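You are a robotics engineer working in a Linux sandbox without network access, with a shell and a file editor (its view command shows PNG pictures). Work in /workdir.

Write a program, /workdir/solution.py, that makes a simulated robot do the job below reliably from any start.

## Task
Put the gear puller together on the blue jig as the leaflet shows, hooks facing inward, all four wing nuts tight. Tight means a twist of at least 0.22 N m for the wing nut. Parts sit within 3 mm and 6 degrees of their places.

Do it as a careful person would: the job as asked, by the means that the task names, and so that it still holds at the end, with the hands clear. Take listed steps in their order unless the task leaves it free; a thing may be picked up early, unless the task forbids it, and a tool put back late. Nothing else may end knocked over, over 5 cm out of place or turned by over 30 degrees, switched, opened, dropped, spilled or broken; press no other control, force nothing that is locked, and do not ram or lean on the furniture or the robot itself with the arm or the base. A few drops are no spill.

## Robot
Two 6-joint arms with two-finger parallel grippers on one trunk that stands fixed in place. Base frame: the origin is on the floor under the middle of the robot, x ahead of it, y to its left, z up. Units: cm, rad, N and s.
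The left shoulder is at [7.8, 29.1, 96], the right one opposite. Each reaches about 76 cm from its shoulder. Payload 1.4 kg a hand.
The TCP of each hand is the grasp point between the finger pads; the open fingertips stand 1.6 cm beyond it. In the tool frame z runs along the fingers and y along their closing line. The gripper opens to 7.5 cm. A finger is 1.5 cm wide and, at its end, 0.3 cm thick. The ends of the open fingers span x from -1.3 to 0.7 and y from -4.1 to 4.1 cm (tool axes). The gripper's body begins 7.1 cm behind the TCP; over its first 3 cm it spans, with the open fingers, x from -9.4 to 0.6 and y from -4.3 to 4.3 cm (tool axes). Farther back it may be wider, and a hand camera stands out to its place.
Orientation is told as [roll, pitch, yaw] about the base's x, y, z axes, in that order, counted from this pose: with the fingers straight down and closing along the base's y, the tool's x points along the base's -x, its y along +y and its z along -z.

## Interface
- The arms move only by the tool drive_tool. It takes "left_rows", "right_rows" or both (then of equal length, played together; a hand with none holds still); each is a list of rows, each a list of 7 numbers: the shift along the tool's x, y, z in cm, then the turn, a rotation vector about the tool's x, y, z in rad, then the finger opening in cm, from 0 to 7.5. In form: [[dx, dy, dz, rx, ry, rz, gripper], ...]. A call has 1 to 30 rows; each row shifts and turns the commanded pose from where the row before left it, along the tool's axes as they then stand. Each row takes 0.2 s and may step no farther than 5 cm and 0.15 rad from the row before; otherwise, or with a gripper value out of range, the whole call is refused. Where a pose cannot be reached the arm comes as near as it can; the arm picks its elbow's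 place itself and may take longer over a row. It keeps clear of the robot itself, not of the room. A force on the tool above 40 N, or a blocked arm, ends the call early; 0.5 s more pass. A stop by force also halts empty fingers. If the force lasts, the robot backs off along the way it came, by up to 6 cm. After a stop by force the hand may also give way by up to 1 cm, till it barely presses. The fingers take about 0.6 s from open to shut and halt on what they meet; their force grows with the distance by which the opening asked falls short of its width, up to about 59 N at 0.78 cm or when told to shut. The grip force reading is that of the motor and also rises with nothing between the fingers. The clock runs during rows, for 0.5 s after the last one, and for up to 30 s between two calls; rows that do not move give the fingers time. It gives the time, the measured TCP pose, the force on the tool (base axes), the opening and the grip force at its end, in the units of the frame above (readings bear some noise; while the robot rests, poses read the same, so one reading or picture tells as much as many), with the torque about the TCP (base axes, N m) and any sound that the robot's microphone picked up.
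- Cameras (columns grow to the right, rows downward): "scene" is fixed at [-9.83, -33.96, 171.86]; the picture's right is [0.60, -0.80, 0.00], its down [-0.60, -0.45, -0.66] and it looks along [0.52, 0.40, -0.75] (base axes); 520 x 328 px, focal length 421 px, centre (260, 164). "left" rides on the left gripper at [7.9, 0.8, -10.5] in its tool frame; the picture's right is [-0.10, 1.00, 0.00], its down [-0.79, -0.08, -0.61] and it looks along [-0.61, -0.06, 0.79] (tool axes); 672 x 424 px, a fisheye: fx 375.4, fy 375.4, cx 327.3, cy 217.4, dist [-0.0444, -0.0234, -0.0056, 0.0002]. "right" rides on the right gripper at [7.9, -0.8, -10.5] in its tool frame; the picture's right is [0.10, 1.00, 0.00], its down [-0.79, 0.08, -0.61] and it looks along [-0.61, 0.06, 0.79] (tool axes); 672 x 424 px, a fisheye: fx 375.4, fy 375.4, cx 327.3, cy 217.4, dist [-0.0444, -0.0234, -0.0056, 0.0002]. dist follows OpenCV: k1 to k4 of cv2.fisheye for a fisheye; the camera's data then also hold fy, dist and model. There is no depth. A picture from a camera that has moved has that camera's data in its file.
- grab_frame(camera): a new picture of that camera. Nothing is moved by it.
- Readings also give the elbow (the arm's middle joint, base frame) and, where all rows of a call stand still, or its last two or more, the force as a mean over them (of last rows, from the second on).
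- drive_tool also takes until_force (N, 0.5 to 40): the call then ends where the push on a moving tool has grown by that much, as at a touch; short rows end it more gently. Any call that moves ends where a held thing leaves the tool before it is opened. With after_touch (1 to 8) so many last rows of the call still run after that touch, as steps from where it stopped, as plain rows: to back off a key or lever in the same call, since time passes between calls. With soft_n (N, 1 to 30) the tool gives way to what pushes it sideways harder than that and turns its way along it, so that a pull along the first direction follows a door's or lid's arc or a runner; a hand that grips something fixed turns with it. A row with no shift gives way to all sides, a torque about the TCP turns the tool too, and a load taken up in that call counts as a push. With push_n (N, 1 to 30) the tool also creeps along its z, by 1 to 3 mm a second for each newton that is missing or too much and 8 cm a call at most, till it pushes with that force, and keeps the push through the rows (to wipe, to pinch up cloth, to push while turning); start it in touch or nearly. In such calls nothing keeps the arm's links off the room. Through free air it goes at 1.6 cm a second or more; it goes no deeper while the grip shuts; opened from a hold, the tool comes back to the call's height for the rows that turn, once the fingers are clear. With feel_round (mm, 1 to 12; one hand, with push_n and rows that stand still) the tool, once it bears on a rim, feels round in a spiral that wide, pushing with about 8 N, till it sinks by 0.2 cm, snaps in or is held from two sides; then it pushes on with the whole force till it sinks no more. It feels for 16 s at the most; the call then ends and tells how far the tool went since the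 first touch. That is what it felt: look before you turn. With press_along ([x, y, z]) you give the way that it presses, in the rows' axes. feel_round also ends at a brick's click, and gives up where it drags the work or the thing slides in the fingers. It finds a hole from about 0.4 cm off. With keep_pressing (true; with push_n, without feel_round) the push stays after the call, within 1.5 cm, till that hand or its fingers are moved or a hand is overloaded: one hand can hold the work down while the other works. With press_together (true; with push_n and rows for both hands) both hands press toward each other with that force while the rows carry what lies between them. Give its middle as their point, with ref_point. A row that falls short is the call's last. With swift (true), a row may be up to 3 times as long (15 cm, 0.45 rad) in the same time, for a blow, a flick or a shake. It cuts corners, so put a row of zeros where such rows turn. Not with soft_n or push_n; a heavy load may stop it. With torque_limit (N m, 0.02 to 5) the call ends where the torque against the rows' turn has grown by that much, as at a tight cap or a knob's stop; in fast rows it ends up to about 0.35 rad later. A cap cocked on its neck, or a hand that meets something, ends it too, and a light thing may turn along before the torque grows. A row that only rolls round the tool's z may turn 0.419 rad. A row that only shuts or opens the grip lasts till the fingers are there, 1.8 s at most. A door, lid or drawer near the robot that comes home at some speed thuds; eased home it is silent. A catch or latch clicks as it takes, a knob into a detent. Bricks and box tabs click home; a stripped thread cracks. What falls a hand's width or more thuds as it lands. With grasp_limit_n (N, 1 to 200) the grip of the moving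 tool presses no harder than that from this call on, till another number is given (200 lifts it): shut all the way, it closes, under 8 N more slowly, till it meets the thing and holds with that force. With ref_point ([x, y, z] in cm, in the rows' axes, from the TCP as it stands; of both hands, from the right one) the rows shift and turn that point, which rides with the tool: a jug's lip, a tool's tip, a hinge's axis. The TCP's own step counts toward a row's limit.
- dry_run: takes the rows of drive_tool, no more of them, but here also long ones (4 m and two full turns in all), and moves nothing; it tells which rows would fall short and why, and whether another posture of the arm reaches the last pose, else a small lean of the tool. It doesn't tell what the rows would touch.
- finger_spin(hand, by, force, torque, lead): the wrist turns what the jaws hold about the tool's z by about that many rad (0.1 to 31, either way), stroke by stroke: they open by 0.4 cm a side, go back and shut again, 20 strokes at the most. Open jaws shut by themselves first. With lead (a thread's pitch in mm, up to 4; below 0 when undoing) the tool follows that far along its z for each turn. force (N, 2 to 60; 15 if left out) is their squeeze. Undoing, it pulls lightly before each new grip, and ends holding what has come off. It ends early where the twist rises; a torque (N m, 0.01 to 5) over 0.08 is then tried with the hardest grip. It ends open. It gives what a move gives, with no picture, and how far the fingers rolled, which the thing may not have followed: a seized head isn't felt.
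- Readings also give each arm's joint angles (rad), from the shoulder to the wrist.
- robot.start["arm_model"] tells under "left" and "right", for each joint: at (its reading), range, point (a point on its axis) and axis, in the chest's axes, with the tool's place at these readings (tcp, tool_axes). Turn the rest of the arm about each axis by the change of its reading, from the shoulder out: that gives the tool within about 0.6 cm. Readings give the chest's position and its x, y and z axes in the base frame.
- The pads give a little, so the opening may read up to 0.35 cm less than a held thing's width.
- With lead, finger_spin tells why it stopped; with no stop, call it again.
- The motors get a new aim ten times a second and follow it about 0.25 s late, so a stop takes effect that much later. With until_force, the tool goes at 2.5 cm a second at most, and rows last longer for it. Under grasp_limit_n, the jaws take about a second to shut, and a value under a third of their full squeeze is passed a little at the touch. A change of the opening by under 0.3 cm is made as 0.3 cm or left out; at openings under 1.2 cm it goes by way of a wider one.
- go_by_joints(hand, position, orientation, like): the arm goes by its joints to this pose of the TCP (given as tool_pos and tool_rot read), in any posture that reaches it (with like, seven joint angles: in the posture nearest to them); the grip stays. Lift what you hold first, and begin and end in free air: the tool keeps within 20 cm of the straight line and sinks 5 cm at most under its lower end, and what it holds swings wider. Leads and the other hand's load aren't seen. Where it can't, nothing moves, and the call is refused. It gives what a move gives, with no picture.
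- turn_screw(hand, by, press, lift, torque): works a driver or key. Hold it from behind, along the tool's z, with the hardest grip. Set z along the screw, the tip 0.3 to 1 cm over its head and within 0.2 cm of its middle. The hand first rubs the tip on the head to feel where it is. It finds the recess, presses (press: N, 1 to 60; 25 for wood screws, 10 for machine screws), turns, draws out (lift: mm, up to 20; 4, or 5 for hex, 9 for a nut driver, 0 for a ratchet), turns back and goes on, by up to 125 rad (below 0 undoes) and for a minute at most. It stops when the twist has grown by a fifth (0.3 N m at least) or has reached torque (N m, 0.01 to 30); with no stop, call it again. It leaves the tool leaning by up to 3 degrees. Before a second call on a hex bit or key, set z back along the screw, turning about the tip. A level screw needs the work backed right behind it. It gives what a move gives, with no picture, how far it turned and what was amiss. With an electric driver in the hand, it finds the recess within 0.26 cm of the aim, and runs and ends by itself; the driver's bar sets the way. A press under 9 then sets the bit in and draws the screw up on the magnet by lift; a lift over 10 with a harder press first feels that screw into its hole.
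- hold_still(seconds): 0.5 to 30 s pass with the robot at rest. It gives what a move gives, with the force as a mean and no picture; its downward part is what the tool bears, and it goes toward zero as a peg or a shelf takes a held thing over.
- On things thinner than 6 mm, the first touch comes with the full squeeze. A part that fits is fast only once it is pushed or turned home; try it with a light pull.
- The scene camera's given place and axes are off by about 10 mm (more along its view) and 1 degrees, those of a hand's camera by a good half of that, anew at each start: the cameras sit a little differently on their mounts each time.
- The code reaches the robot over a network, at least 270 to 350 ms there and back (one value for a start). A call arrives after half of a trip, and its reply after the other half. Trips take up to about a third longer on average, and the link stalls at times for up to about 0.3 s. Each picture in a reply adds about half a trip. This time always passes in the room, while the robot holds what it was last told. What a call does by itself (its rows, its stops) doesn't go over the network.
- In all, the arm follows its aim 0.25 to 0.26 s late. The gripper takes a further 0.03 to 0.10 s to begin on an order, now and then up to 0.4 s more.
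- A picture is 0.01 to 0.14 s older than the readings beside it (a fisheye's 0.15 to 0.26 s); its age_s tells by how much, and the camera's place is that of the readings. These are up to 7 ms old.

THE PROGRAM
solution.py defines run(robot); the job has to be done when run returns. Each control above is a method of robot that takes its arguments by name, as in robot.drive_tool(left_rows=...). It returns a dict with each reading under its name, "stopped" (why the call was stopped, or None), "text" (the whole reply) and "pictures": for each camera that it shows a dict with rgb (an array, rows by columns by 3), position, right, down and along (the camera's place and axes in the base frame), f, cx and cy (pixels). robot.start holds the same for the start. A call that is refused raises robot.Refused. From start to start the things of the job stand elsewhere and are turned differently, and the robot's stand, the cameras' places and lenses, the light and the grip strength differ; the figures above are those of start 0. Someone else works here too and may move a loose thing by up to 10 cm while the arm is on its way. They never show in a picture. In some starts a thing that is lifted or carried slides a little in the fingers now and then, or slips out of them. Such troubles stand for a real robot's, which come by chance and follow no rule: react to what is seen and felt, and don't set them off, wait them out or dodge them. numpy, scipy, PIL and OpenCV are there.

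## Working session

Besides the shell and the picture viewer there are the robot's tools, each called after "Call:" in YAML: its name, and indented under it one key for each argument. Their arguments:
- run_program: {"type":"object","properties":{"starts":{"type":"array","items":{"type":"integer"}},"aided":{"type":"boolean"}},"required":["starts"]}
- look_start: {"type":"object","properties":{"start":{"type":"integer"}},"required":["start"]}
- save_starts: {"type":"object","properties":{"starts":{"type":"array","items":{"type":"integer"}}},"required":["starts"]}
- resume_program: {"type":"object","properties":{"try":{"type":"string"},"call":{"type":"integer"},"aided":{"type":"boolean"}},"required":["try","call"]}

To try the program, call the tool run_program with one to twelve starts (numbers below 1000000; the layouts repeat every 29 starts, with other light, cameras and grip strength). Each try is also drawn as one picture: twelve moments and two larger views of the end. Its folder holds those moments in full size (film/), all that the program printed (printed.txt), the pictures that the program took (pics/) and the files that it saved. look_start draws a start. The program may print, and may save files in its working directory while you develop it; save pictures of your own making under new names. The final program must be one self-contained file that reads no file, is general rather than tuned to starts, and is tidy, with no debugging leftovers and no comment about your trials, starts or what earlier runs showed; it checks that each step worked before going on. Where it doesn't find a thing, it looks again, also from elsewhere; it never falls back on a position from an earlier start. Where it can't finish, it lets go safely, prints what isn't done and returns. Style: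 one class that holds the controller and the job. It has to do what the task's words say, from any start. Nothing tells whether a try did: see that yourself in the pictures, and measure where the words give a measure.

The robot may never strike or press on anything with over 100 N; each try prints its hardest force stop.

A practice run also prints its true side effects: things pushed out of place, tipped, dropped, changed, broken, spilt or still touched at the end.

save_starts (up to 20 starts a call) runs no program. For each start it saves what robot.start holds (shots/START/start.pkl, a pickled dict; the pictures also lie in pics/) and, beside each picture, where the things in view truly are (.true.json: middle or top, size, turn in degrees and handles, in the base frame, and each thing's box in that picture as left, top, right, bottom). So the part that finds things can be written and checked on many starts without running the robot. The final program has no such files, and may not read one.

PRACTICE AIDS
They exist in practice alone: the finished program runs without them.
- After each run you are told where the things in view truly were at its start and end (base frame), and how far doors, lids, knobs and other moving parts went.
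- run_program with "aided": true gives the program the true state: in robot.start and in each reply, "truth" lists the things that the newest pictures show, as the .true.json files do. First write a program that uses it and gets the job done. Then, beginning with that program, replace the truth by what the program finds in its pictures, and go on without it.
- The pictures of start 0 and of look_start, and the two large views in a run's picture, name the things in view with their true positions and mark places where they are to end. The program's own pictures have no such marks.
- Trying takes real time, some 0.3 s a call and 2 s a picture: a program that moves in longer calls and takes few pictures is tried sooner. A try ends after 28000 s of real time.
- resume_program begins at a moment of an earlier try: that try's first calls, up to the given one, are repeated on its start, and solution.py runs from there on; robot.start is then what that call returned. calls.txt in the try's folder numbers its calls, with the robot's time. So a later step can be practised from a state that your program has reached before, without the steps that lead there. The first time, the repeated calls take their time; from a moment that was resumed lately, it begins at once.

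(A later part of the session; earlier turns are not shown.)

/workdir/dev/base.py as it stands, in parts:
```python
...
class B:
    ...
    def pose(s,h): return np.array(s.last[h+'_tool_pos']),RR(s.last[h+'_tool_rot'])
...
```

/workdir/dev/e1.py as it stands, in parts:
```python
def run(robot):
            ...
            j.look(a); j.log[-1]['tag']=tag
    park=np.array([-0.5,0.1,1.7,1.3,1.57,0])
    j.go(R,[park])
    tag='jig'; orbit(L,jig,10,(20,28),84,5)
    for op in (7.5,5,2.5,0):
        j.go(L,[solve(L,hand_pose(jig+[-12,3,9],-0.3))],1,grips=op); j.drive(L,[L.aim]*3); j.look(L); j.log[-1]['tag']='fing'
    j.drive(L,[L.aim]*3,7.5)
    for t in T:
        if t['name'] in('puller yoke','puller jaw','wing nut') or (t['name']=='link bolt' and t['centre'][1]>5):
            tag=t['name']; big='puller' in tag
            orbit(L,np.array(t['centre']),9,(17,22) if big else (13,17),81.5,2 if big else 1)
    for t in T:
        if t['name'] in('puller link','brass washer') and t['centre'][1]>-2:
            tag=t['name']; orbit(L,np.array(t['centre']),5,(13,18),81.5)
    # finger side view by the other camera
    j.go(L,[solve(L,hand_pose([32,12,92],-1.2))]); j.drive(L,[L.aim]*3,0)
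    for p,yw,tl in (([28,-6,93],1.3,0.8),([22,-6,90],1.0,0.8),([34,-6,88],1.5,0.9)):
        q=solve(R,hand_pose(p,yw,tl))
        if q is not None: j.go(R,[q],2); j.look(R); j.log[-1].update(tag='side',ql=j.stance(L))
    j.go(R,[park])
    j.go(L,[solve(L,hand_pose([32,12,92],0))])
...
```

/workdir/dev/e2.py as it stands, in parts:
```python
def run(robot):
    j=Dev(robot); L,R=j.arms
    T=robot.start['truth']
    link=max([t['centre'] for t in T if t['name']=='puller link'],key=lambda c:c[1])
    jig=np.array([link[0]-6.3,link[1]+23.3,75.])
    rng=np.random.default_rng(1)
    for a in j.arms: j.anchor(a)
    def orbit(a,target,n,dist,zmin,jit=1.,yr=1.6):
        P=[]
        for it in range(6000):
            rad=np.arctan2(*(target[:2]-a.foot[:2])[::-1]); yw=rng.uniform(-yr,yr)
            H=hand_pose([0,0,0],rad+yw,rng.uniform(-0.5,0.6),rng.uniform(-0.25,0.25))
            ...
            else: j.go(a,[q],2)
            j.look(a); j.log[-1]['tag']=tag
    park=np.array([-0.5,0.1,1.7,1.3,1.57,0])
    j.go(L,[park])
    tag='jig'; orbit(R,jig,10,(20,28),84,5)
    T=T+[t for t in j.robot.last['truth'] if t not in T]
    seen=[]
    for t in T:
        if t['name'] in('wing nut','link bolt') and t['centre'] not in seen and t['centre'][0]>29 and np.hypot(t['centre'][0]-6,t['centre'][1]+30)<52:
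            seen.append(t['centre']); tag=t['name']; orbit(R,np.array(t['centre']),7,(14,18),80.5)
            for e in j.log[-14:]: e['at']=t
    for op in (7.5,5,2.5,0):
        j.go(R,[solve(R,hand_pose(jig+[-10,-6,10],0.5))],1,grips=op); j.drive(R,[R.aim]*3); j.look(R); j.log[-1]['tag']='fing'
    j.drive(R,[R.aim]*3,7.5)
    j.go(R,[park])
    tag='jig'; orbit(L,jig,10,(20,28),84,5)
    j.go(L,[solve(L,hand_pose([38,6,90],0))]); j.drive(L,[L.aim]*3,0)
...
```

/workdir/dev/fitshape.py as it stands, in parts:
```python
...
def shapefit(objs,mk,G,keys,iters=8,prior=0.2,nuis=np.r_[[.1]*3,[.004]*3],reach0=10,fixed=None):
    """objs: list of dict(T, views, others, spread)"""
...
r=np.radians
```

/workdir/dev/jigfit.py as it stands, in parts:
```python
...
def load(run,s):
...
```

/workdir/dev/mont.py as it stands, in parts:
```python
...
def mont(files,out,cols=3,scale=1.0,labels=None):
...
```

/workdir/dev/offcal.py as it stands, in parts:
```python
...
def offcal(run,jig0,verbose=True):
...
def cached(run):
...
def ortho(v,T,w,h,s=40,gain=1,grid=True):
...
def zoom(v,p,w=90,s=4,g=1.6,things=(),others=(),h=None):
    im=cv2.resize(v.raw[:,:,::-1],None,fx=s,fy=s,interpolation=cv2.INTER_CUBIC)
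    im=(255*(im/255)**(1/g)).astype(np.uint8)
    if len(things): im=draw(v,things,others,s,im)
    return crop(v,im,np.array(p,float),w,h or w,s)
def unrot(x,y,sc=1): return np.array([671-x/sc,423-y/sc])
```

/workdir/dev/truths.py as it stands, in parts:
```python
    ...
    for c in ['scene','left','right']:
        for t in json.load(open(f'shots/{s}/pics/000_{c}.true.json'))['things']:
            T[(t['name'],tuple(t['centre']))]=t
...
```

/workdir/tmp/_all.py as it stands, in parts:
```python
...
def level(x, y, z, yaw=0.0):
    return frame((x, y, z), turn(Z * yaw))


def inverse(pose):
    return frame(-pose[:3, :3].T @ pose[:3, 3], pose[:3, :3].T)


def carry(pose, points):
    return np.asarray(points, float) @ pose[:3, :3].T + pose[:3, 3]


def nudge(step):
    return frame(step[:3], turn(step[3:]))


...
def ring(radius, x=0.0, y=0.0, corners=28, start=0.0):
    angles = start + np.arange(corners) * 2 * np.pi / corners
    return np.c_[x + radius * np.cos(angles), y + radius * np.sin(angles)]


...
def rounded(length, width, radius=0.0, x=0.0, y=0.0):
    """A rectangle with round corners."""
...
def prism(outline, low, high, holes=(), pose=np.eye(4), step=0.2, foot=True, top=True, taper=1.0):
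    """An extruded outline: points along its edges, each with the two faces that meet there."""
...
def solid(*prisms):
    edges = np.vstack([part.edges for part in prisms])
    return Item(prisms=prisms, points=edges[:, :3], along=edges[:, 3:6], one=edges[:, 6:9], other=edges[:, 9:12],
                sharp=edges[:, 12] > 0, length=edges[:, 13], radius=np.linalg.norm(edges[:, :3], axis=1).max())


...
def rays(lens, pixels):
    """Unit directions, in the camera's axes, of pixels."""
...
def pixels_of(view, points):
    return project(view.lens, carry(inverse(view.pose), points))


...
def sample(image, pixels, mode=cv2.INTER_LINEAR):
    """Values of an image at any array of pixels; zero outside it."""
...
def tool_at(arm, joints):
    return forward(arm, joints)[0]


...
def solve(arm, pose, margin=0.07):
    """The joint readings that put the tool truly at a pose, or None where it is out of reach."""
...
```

View /workdir/tmp/a.png

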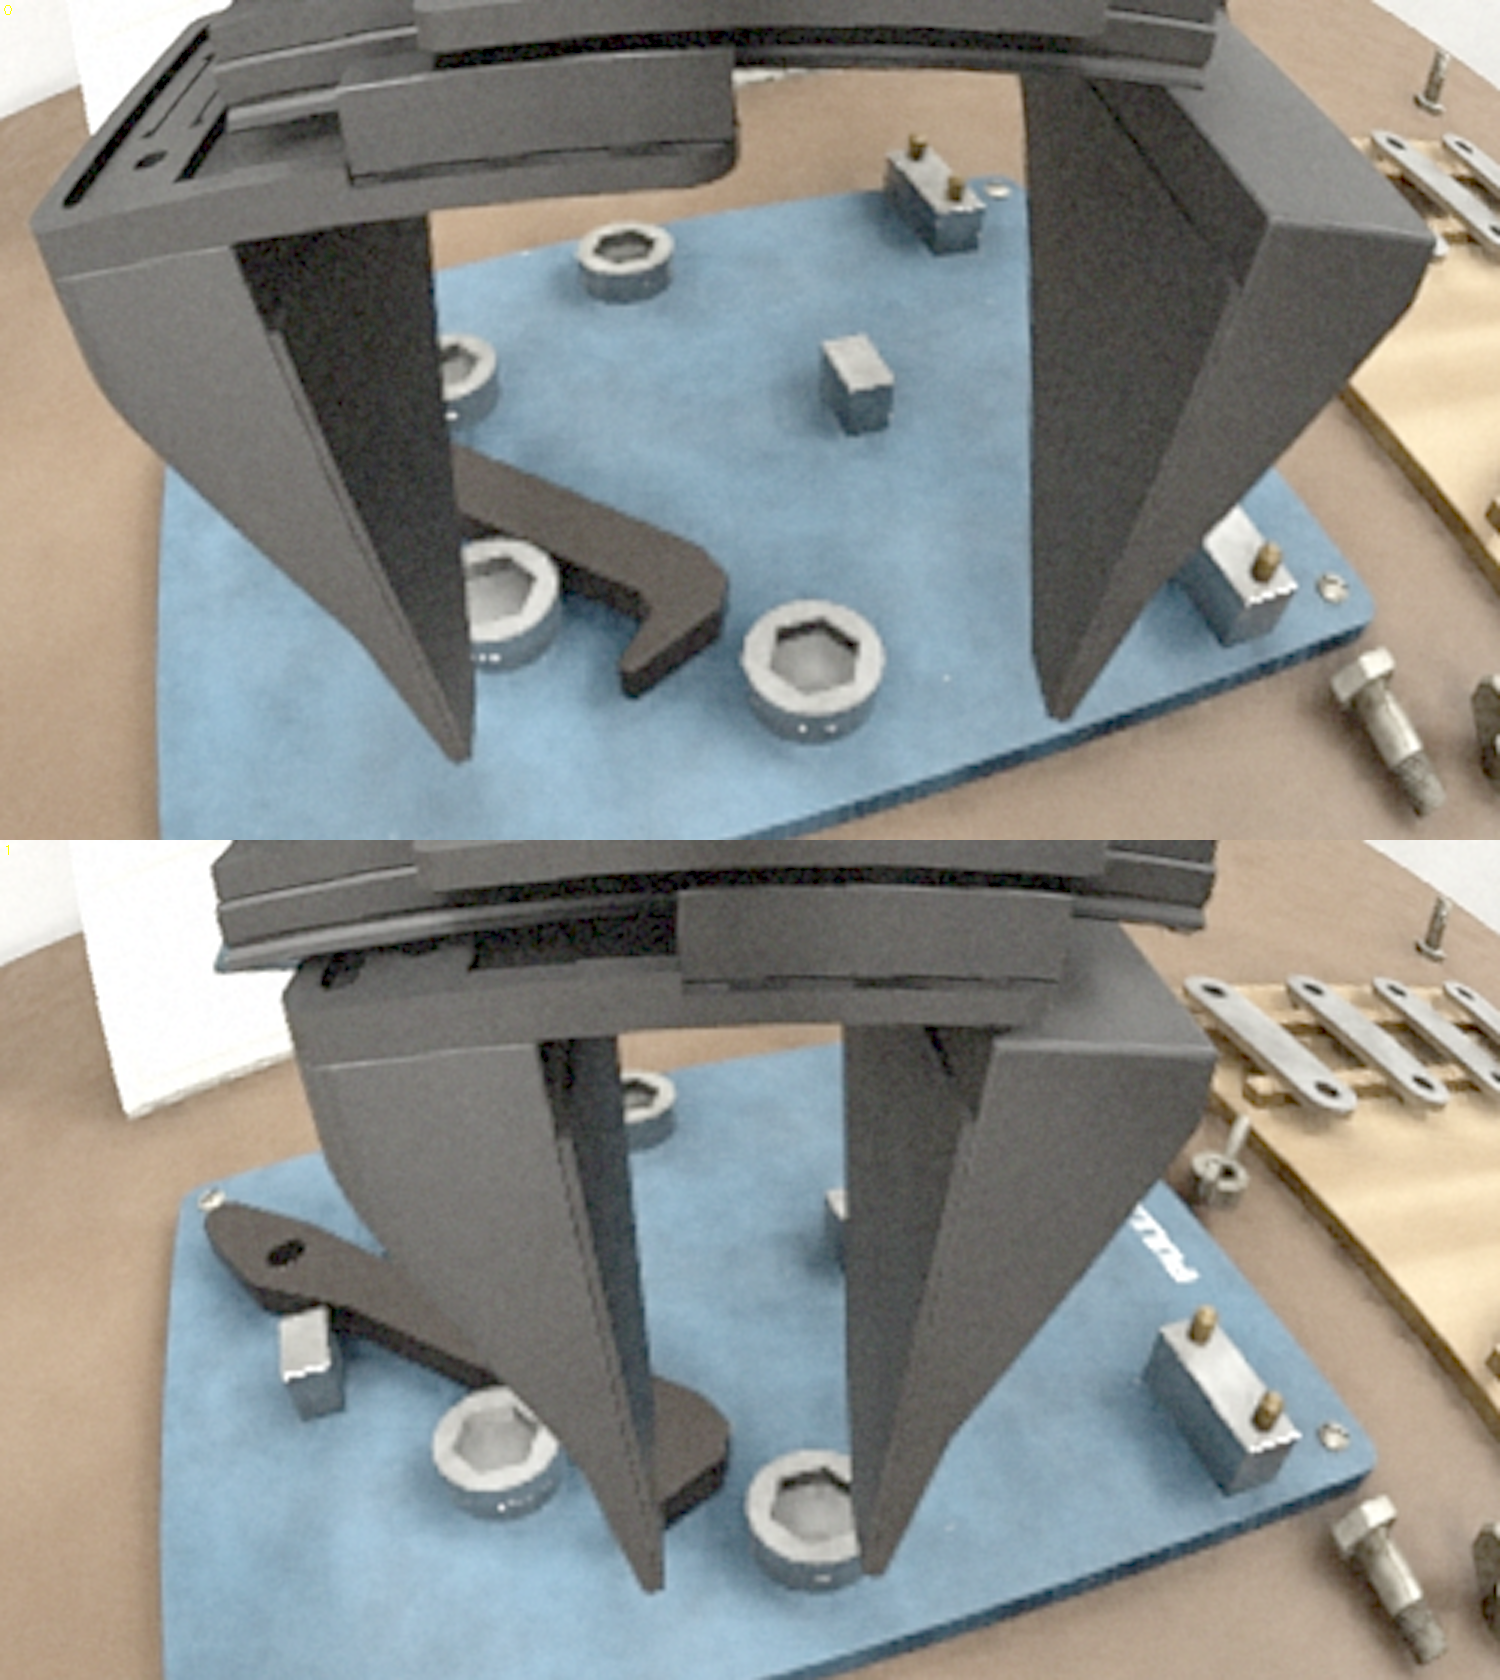

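View /workdir/tmp/b.png

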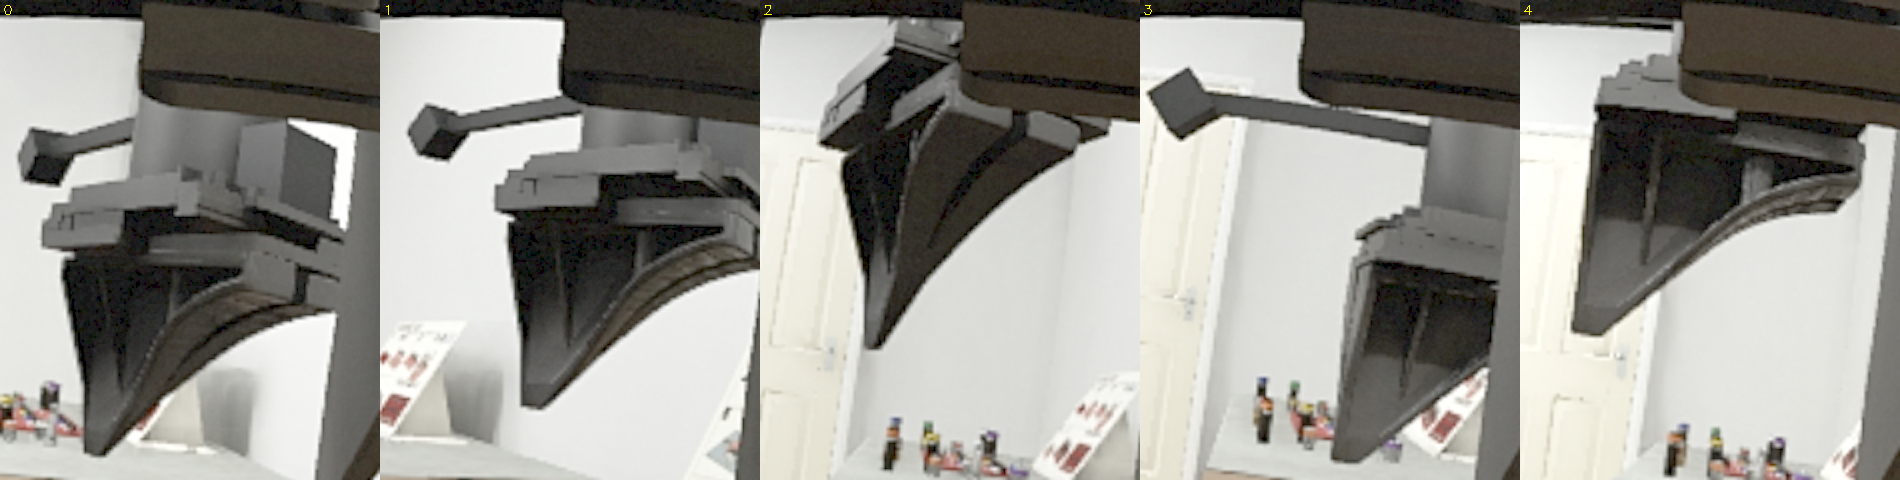

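```bash
cd /workdir; cat > tmp/t1.py <<'E'
exec(open('/workdir/dev/fitshape.py').read())
j,P,d=cached('008_start4'); a=j.arms[0]; M=a.mount@nudge(a.error[6:12]); lens=P[10]['v'].lens
def tri(obs):
    A=np.zeros((3,3));b=np.zeros(3)
    for (x,y),op,s in obs:
        u=np.array([671-(90+(x-1)/3),423-((y%840)-1)/3]); w=M[:3,:3]@rays(lens,u); o=M[:3,3].copy()
        w[1]*=s;o[1]*=s;o[1]-=op/2
        N=np.eye(3)-np.outer(w,w);A+=N;b+=N@o
    return np.linalg.solve(A,b)
for n,r0,r1,l0,l1 in (('tipin',(1052,720),(863,1575),(468,762),(662,1590)),('tipout',(1068,718),(882,1572),(450,762),(643,1590)),('tipback',(1033,655),(858,1513),(475,700),(663,1525)),('knee',(1155,588),(948,1440),(355,640),(560,1440)),('D',(1412,312),(1201,1130),(108,400),(325,1170)),('E',(1430,238),(1215,1053),(52,280),(303,1070)),('F',(1270,218),(998,1043),(232,245),(538,1045)),('pad',(1240,283),(975,1105),(275,330),(562,1138))):
    R_=[(r0,7.49,-1),(r1,2.5,-1)];L_=[(l0,7.49,1),(l1,2.5,1)]
    print(n,tri(R_),tri(L_),tri(R_+L_))
def onplane(x,y,op,s,off=0):
    u=np.array([671-(90+(x-1)/3),423-((y%840)-1)/3]); w=M[:3,:3]@rays(lens,u); o=M[:3,3]; return o+w*((s*(op/2+off)-o[1])/w[1])
for x,y in ((1033,655),(1030,400),(1028,200),(1022,75)): print(onplane(x,y,7.49,-1))
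for x,y in ((475,700),(455,480),(440,330),(428,215)): print(onplane(x,y,7.49,1))
# side view
e=P[56];v=e['v'];TL=tool_at(a,e['ql']); 
for x,y in ((1573,330),(1600,333),(1650,288),(1725,232),(1780,212),(1840,208),(1858,180),(1862,140),(1593,115),(1597,85),(1678,55)):
    u=unrot(280+(x-1520)/2,y/2); w=inverse(TL)[:3,:3]@v.pose[:3,:3]@rays(v.lens,u);o=carry(inverse(TL),v.pose[:3,3]); print(o+w*(-o[1]/w[1]))
print(j.arms[1].error)
E
python3 tmp/t1.py
```

```text
tipin [ 0.71  -0.062  1.111] [0.619 0.083 1.231] [0.512 0.067 1.422]
tipout [0.643 0.2   1.201] [0.608 0.322 1.221] [0.476 0.318 1.455]
tipback [-0.617  0.095  1.59 ] [-0.307  0.025  1.167] [-0.486  0.053  1.413]
knee [ 0.577  0.712 -1.343] [ 0.105  1.037 -1.019] [ 0.142  0.98  -0.925]
D [ 0.579  2.539 -5.497] [-0.079  2.75  -4.895] [ 0.648  2.42  -5.489]
E [ 0.462  2.522 -6.293] [ 0.436  2.475 -6.509] [ 0.494  2.465 -6.428]
F [ 0.619  0.488 -6.395] [ 0.642  0.535 -6.576] [ 0.543  0.542 -6.434]
pad [ 0.587  0.391 -5.709] [ 0.497  0.463 -5.577] [ 0.509  0.446 -5.62 ]
[-0.466 -3.745  1.323]
[-2.642 -3.745 -1.374]
[-4.031 -3.745 -3.637]
[-4.954 -3.745 -5.053]
[-0.222  3.745  1.074]
[-2.201  3.745 -0.987]
[-3.227  3.745 -2.629]
[-3.835  3.745 -3.978]
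[0.043 0.    1.285]
[-1.019  0.     1.334]
[-2.826  0.    -0.559]
[-5.609  0.    -3.035]
[-7.767  0.    -4.075]
[-10.238   0.     -4.527]
[-10.988   0.     -5.843]
[-11.161   0.     -7.678]
[ 0.031  0.    -7.72 ]
[-0.003  0.    -9.136]
[ -3.271  -0.    -10.802]
[0. 0. 0. 0. 0. 0. 0. 0. 0. 0. 0. 0. 0. 0. 0. 0. 0. 0.]
```

```bash
cd /workdir
cat > tmp/t1.py <<'E'
exec(open('/workdir/dev/fitshape.py').read())
def mosaic(P,c,w,h,z,s=14):
    xs=(np.arange(int(w*s))+.5)/s-w/2; ys=h/2-(np.arange(int(h*s))+.5)/s
    p=np.stack([*np.meshgrid(xs,ys),np.zeros((len(ys),len(xs)))],-1)+(*c,z)
    acc=0;W=1e-12
    for e in P:
        if e['op']<7.3 or e.get('tag')=='side': continue
        v=e['v'];u=pixels_of(v,p); d=v.pose[:3,3]-p; n=np.linalg.norm(d,axis=-1)
        wt=sample(v.usable,u,cv2.INTER_NEAREST)*((d[...,2]/n)**2*15/n)**8
        acc=acc+wt[...,None]*sample(v.raw,u)[...,::-1];W=W+wt
    im=(255*(acc/W[...,None]/255)**.8).astype(np.uint8).copy()
    for x in range(int(c[0]-w/2)//5*5,int(c[0]+w/2),5):
        for y in range(int(c[1]-h/2)//5*5,int(c[1]+h/2),5):
            q=(int((x-c[0]+w/2)*s),int((c[1]+h/2-y)*s)); cv2.circle(im,q,2,(0,255,0),-1)
            if x%10==0 and y%10==0: cv2.putText(im,f'{x},{y}',q,0,.35,(0,255,0))
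    return im
j,P,d=cached('008_start4'); a=mosaic(P,(47,25),62,110,74.9,11)
j,P,d=cached('008_start19'); b=mosaic(P,(42,30),62,110,74.9,11)
mont([a,b],'/workdir/tmp/a.png',2,1)
import json
for s in range(29):
    print(s,[(t['name'],t['centre'],t['size'],t['yaw']) for c in ('scene','left','right') for t in json.load(open(f'shots/{s}/pics/000_{c}.true.json'))['things'] if t['name'] not in ('puller link','brass washer','link bolt','wing nut','puller jaw','puller yoke')])
E
python3 tmp/t1.py | grep -v '\[\]'
```

```text
(no output)
```

View /workdir/tmp/a.png

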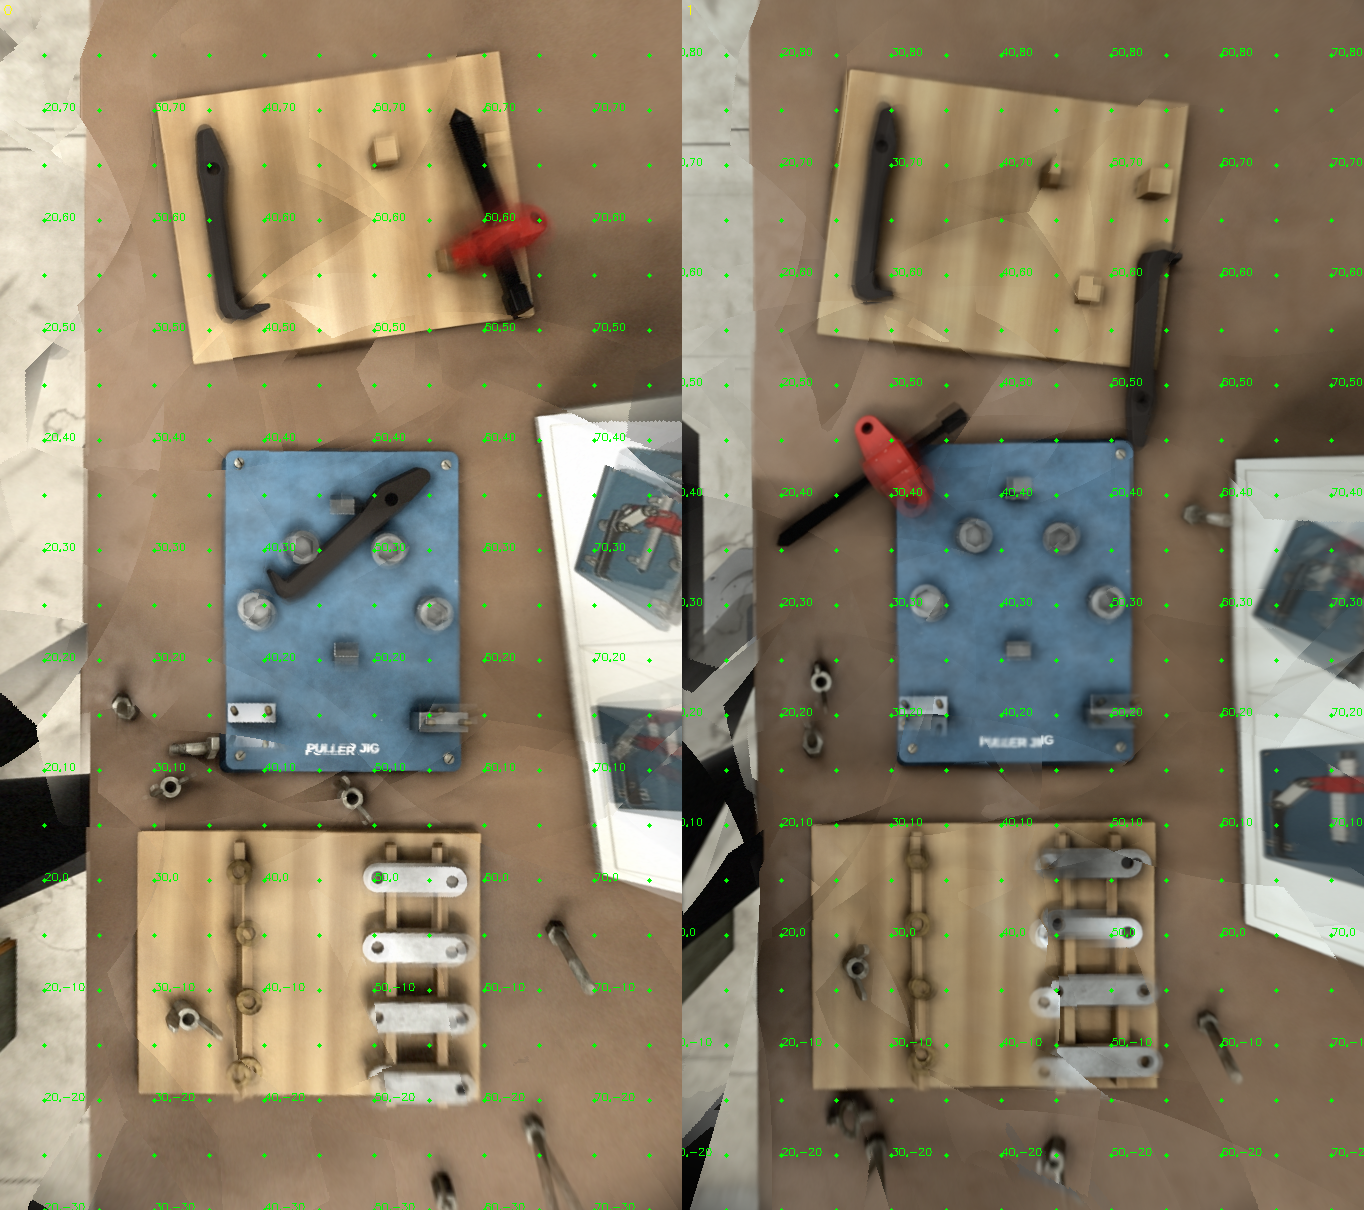

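```bash
cd /workdir; cat > tmp/t1.py <<'E'
exec(open('/workdir/dev/fitshape.py').read())
j,P,d=cached('008_start4'); j2,P2,d=cached('008_start19')
def near(P,c,dist): return [e['v'] for e in P if e['op']>7.3 and e.get('tag')!='side' and np.linalg.norm(e['v'].pose[:3,3]-c)<dist and sample(e['v'].usable,pixels_of(e['v'],np.array(c,float)),0)]
G=dict(L=31,W=23.8,h=.9,r1=7.3,r2=11.6,r3=-6.2,rw=.85,rl=21.5,rh=.75,lx=9.4,lw=2.4,ll=9.4,lr=.54,lt=.5,hs=3.5,wx=-6.2,wR=1.1,wr=.54,wt=.2,sp=5.8,y0=0.3,rw3=.85)
def mk(G):
    ps=[prism(rounded(G['L'],G['W']),-G['h'],0,step=.6)]+[prism(rounded(G['rw3' if k=='r3' else 'rw'],G['rl'],0,G[k],0),0,G['rh'],step=.5) for k in('r1','r2','r3')]
    for k in (-1.5,-.5,.5,1.5):
        y=k*G['sp']+G['y0']
        ps.append(prism(rounded(G['ll'],G['lw'],1.17,G['lx'],y),G['rh'],G['rh']+G['lt'],[ring(G['lr'],G['lx']+s*G['hs'],y) for s in(1,-1)],step=.3))
        ps.append(prism(ring(G['wR'],G['wx'],y),G['rh'],G['rh']+G['wt'],[ring(G['wr'],G['wx'],y)],step=.3))
    return solid(*ps)
objs=[dict(T=level(44,-7.4,74.9),views=[P[i]['v'] for i in range(41,51)]),dict(T=level(38.4,-1.8,74.9),views=[P2[i]['v'] for i in range(41,61,2)])]
S=shapefit(objs,mk,G,[k for k in G if k not in('hs',)],12,reach0=12,nuis=np.r_[[.2]*3,[.008]*3])
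ims=[zoom(v,carry(T,(0,0,0)),420,2,1.,[(S,T)],h=300) for o in objs for v,T in list(zip(o['views'],o['fits']))[1::6]]
G=dict(L=31,W=23.8,h=.9,x1=4.2,y1=4.6,x2=13,y2=4.5,x3=8.6,y3=-5.3,b=1.8,bh=1.3)
def mk(G): return solid(prism(rounded(G['L'],G['W']),-G['h'],0,step=.6),*[prism(rounded(G['b'],G['b'],0,G[f'x{k}'],G[f'y{k}']),0,G['bh']) for k in (1,2,3)])
objs=[dict(T=level(47.5,61.1,74.9,r(8.3)),views=[P[i]['v'] for i in range(14,32)]),dict(T=level(40.2,65,74.9,r(-6.5)),views=[P2[i]['v'] for i in range(23,41)])]
S=shapefit(objs,mk,G,list(G),12,reach0=14,nuis=np.r_[[.2]*3,[.008]*3])
ims+=[zoom(v,carry(T,(8,0,0)),420,2,1.,[(S,T)],h=300) for o in objs for v,T in list(zip(o['views'],o['fits']))[4::14]]
mont(ims,'/workdir/tmp/a.png',2,1)
E
python3 tmp/t1.py
```

```text
[0.87 0.85 0.85 0.84 0.85 0.86 0.83 0.83 0.81 0.83 0.79 0.8  0.41 0.77 0.72 0.78 0.78 0.86 0.74 0.74] 
 {'L': 30.868, 'W': 23.899, 'h': 0.027, 'r1': 7.217, 'r2': 11.607, 'r3': -6.189, 'rw': 0.885, 'rl': 20.867, 'rh': 0.787, 'lx': 9.43, 'lw': 2.428, 'll': 9.403, 'lr': 0.514, 'lt': 0.504, 'wx': -6.192, 'wR': 1.092, 'wr': 0.575, 'wt': 0.247, 'sp': 5.802, 'y0': -0.035, 'rw3': 0.873}
[44.079 -7.549 74.996] [-0.089 -0.238 -0.144]
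[38.456 -1.839 74.989] [-0.179 -0.141  0.405]
[0.62 0.62 0.56 0.33 0.57 0.55 0.57 0.6  0.66 0.76 0.75 0.95 0.7  0.75 0.77 0.82 0.85 0.86 0.99 0.78 0.73 0.74 0.73 0.68 0.72 0.8  0.85 0.79 0.48 0.48 0.51 0.53 0.42 0.61 0.71 0.66] 
 {'L': 31.036, 'W': 23.97, 'h': 0.705, 'x1': 3.868, 'y1': 4.576, 'x2': 12.7, 'y2': 4.159, 'x3': 8.264, 'y3': -5.462, 'b': 1.794, 'bh': 1.243}
[47.375 61.026 74.987] [ 0.05  -0.191  8.064]
[40.077 64.966 75.014] [ 0.264 -0.187 -6.684]
```

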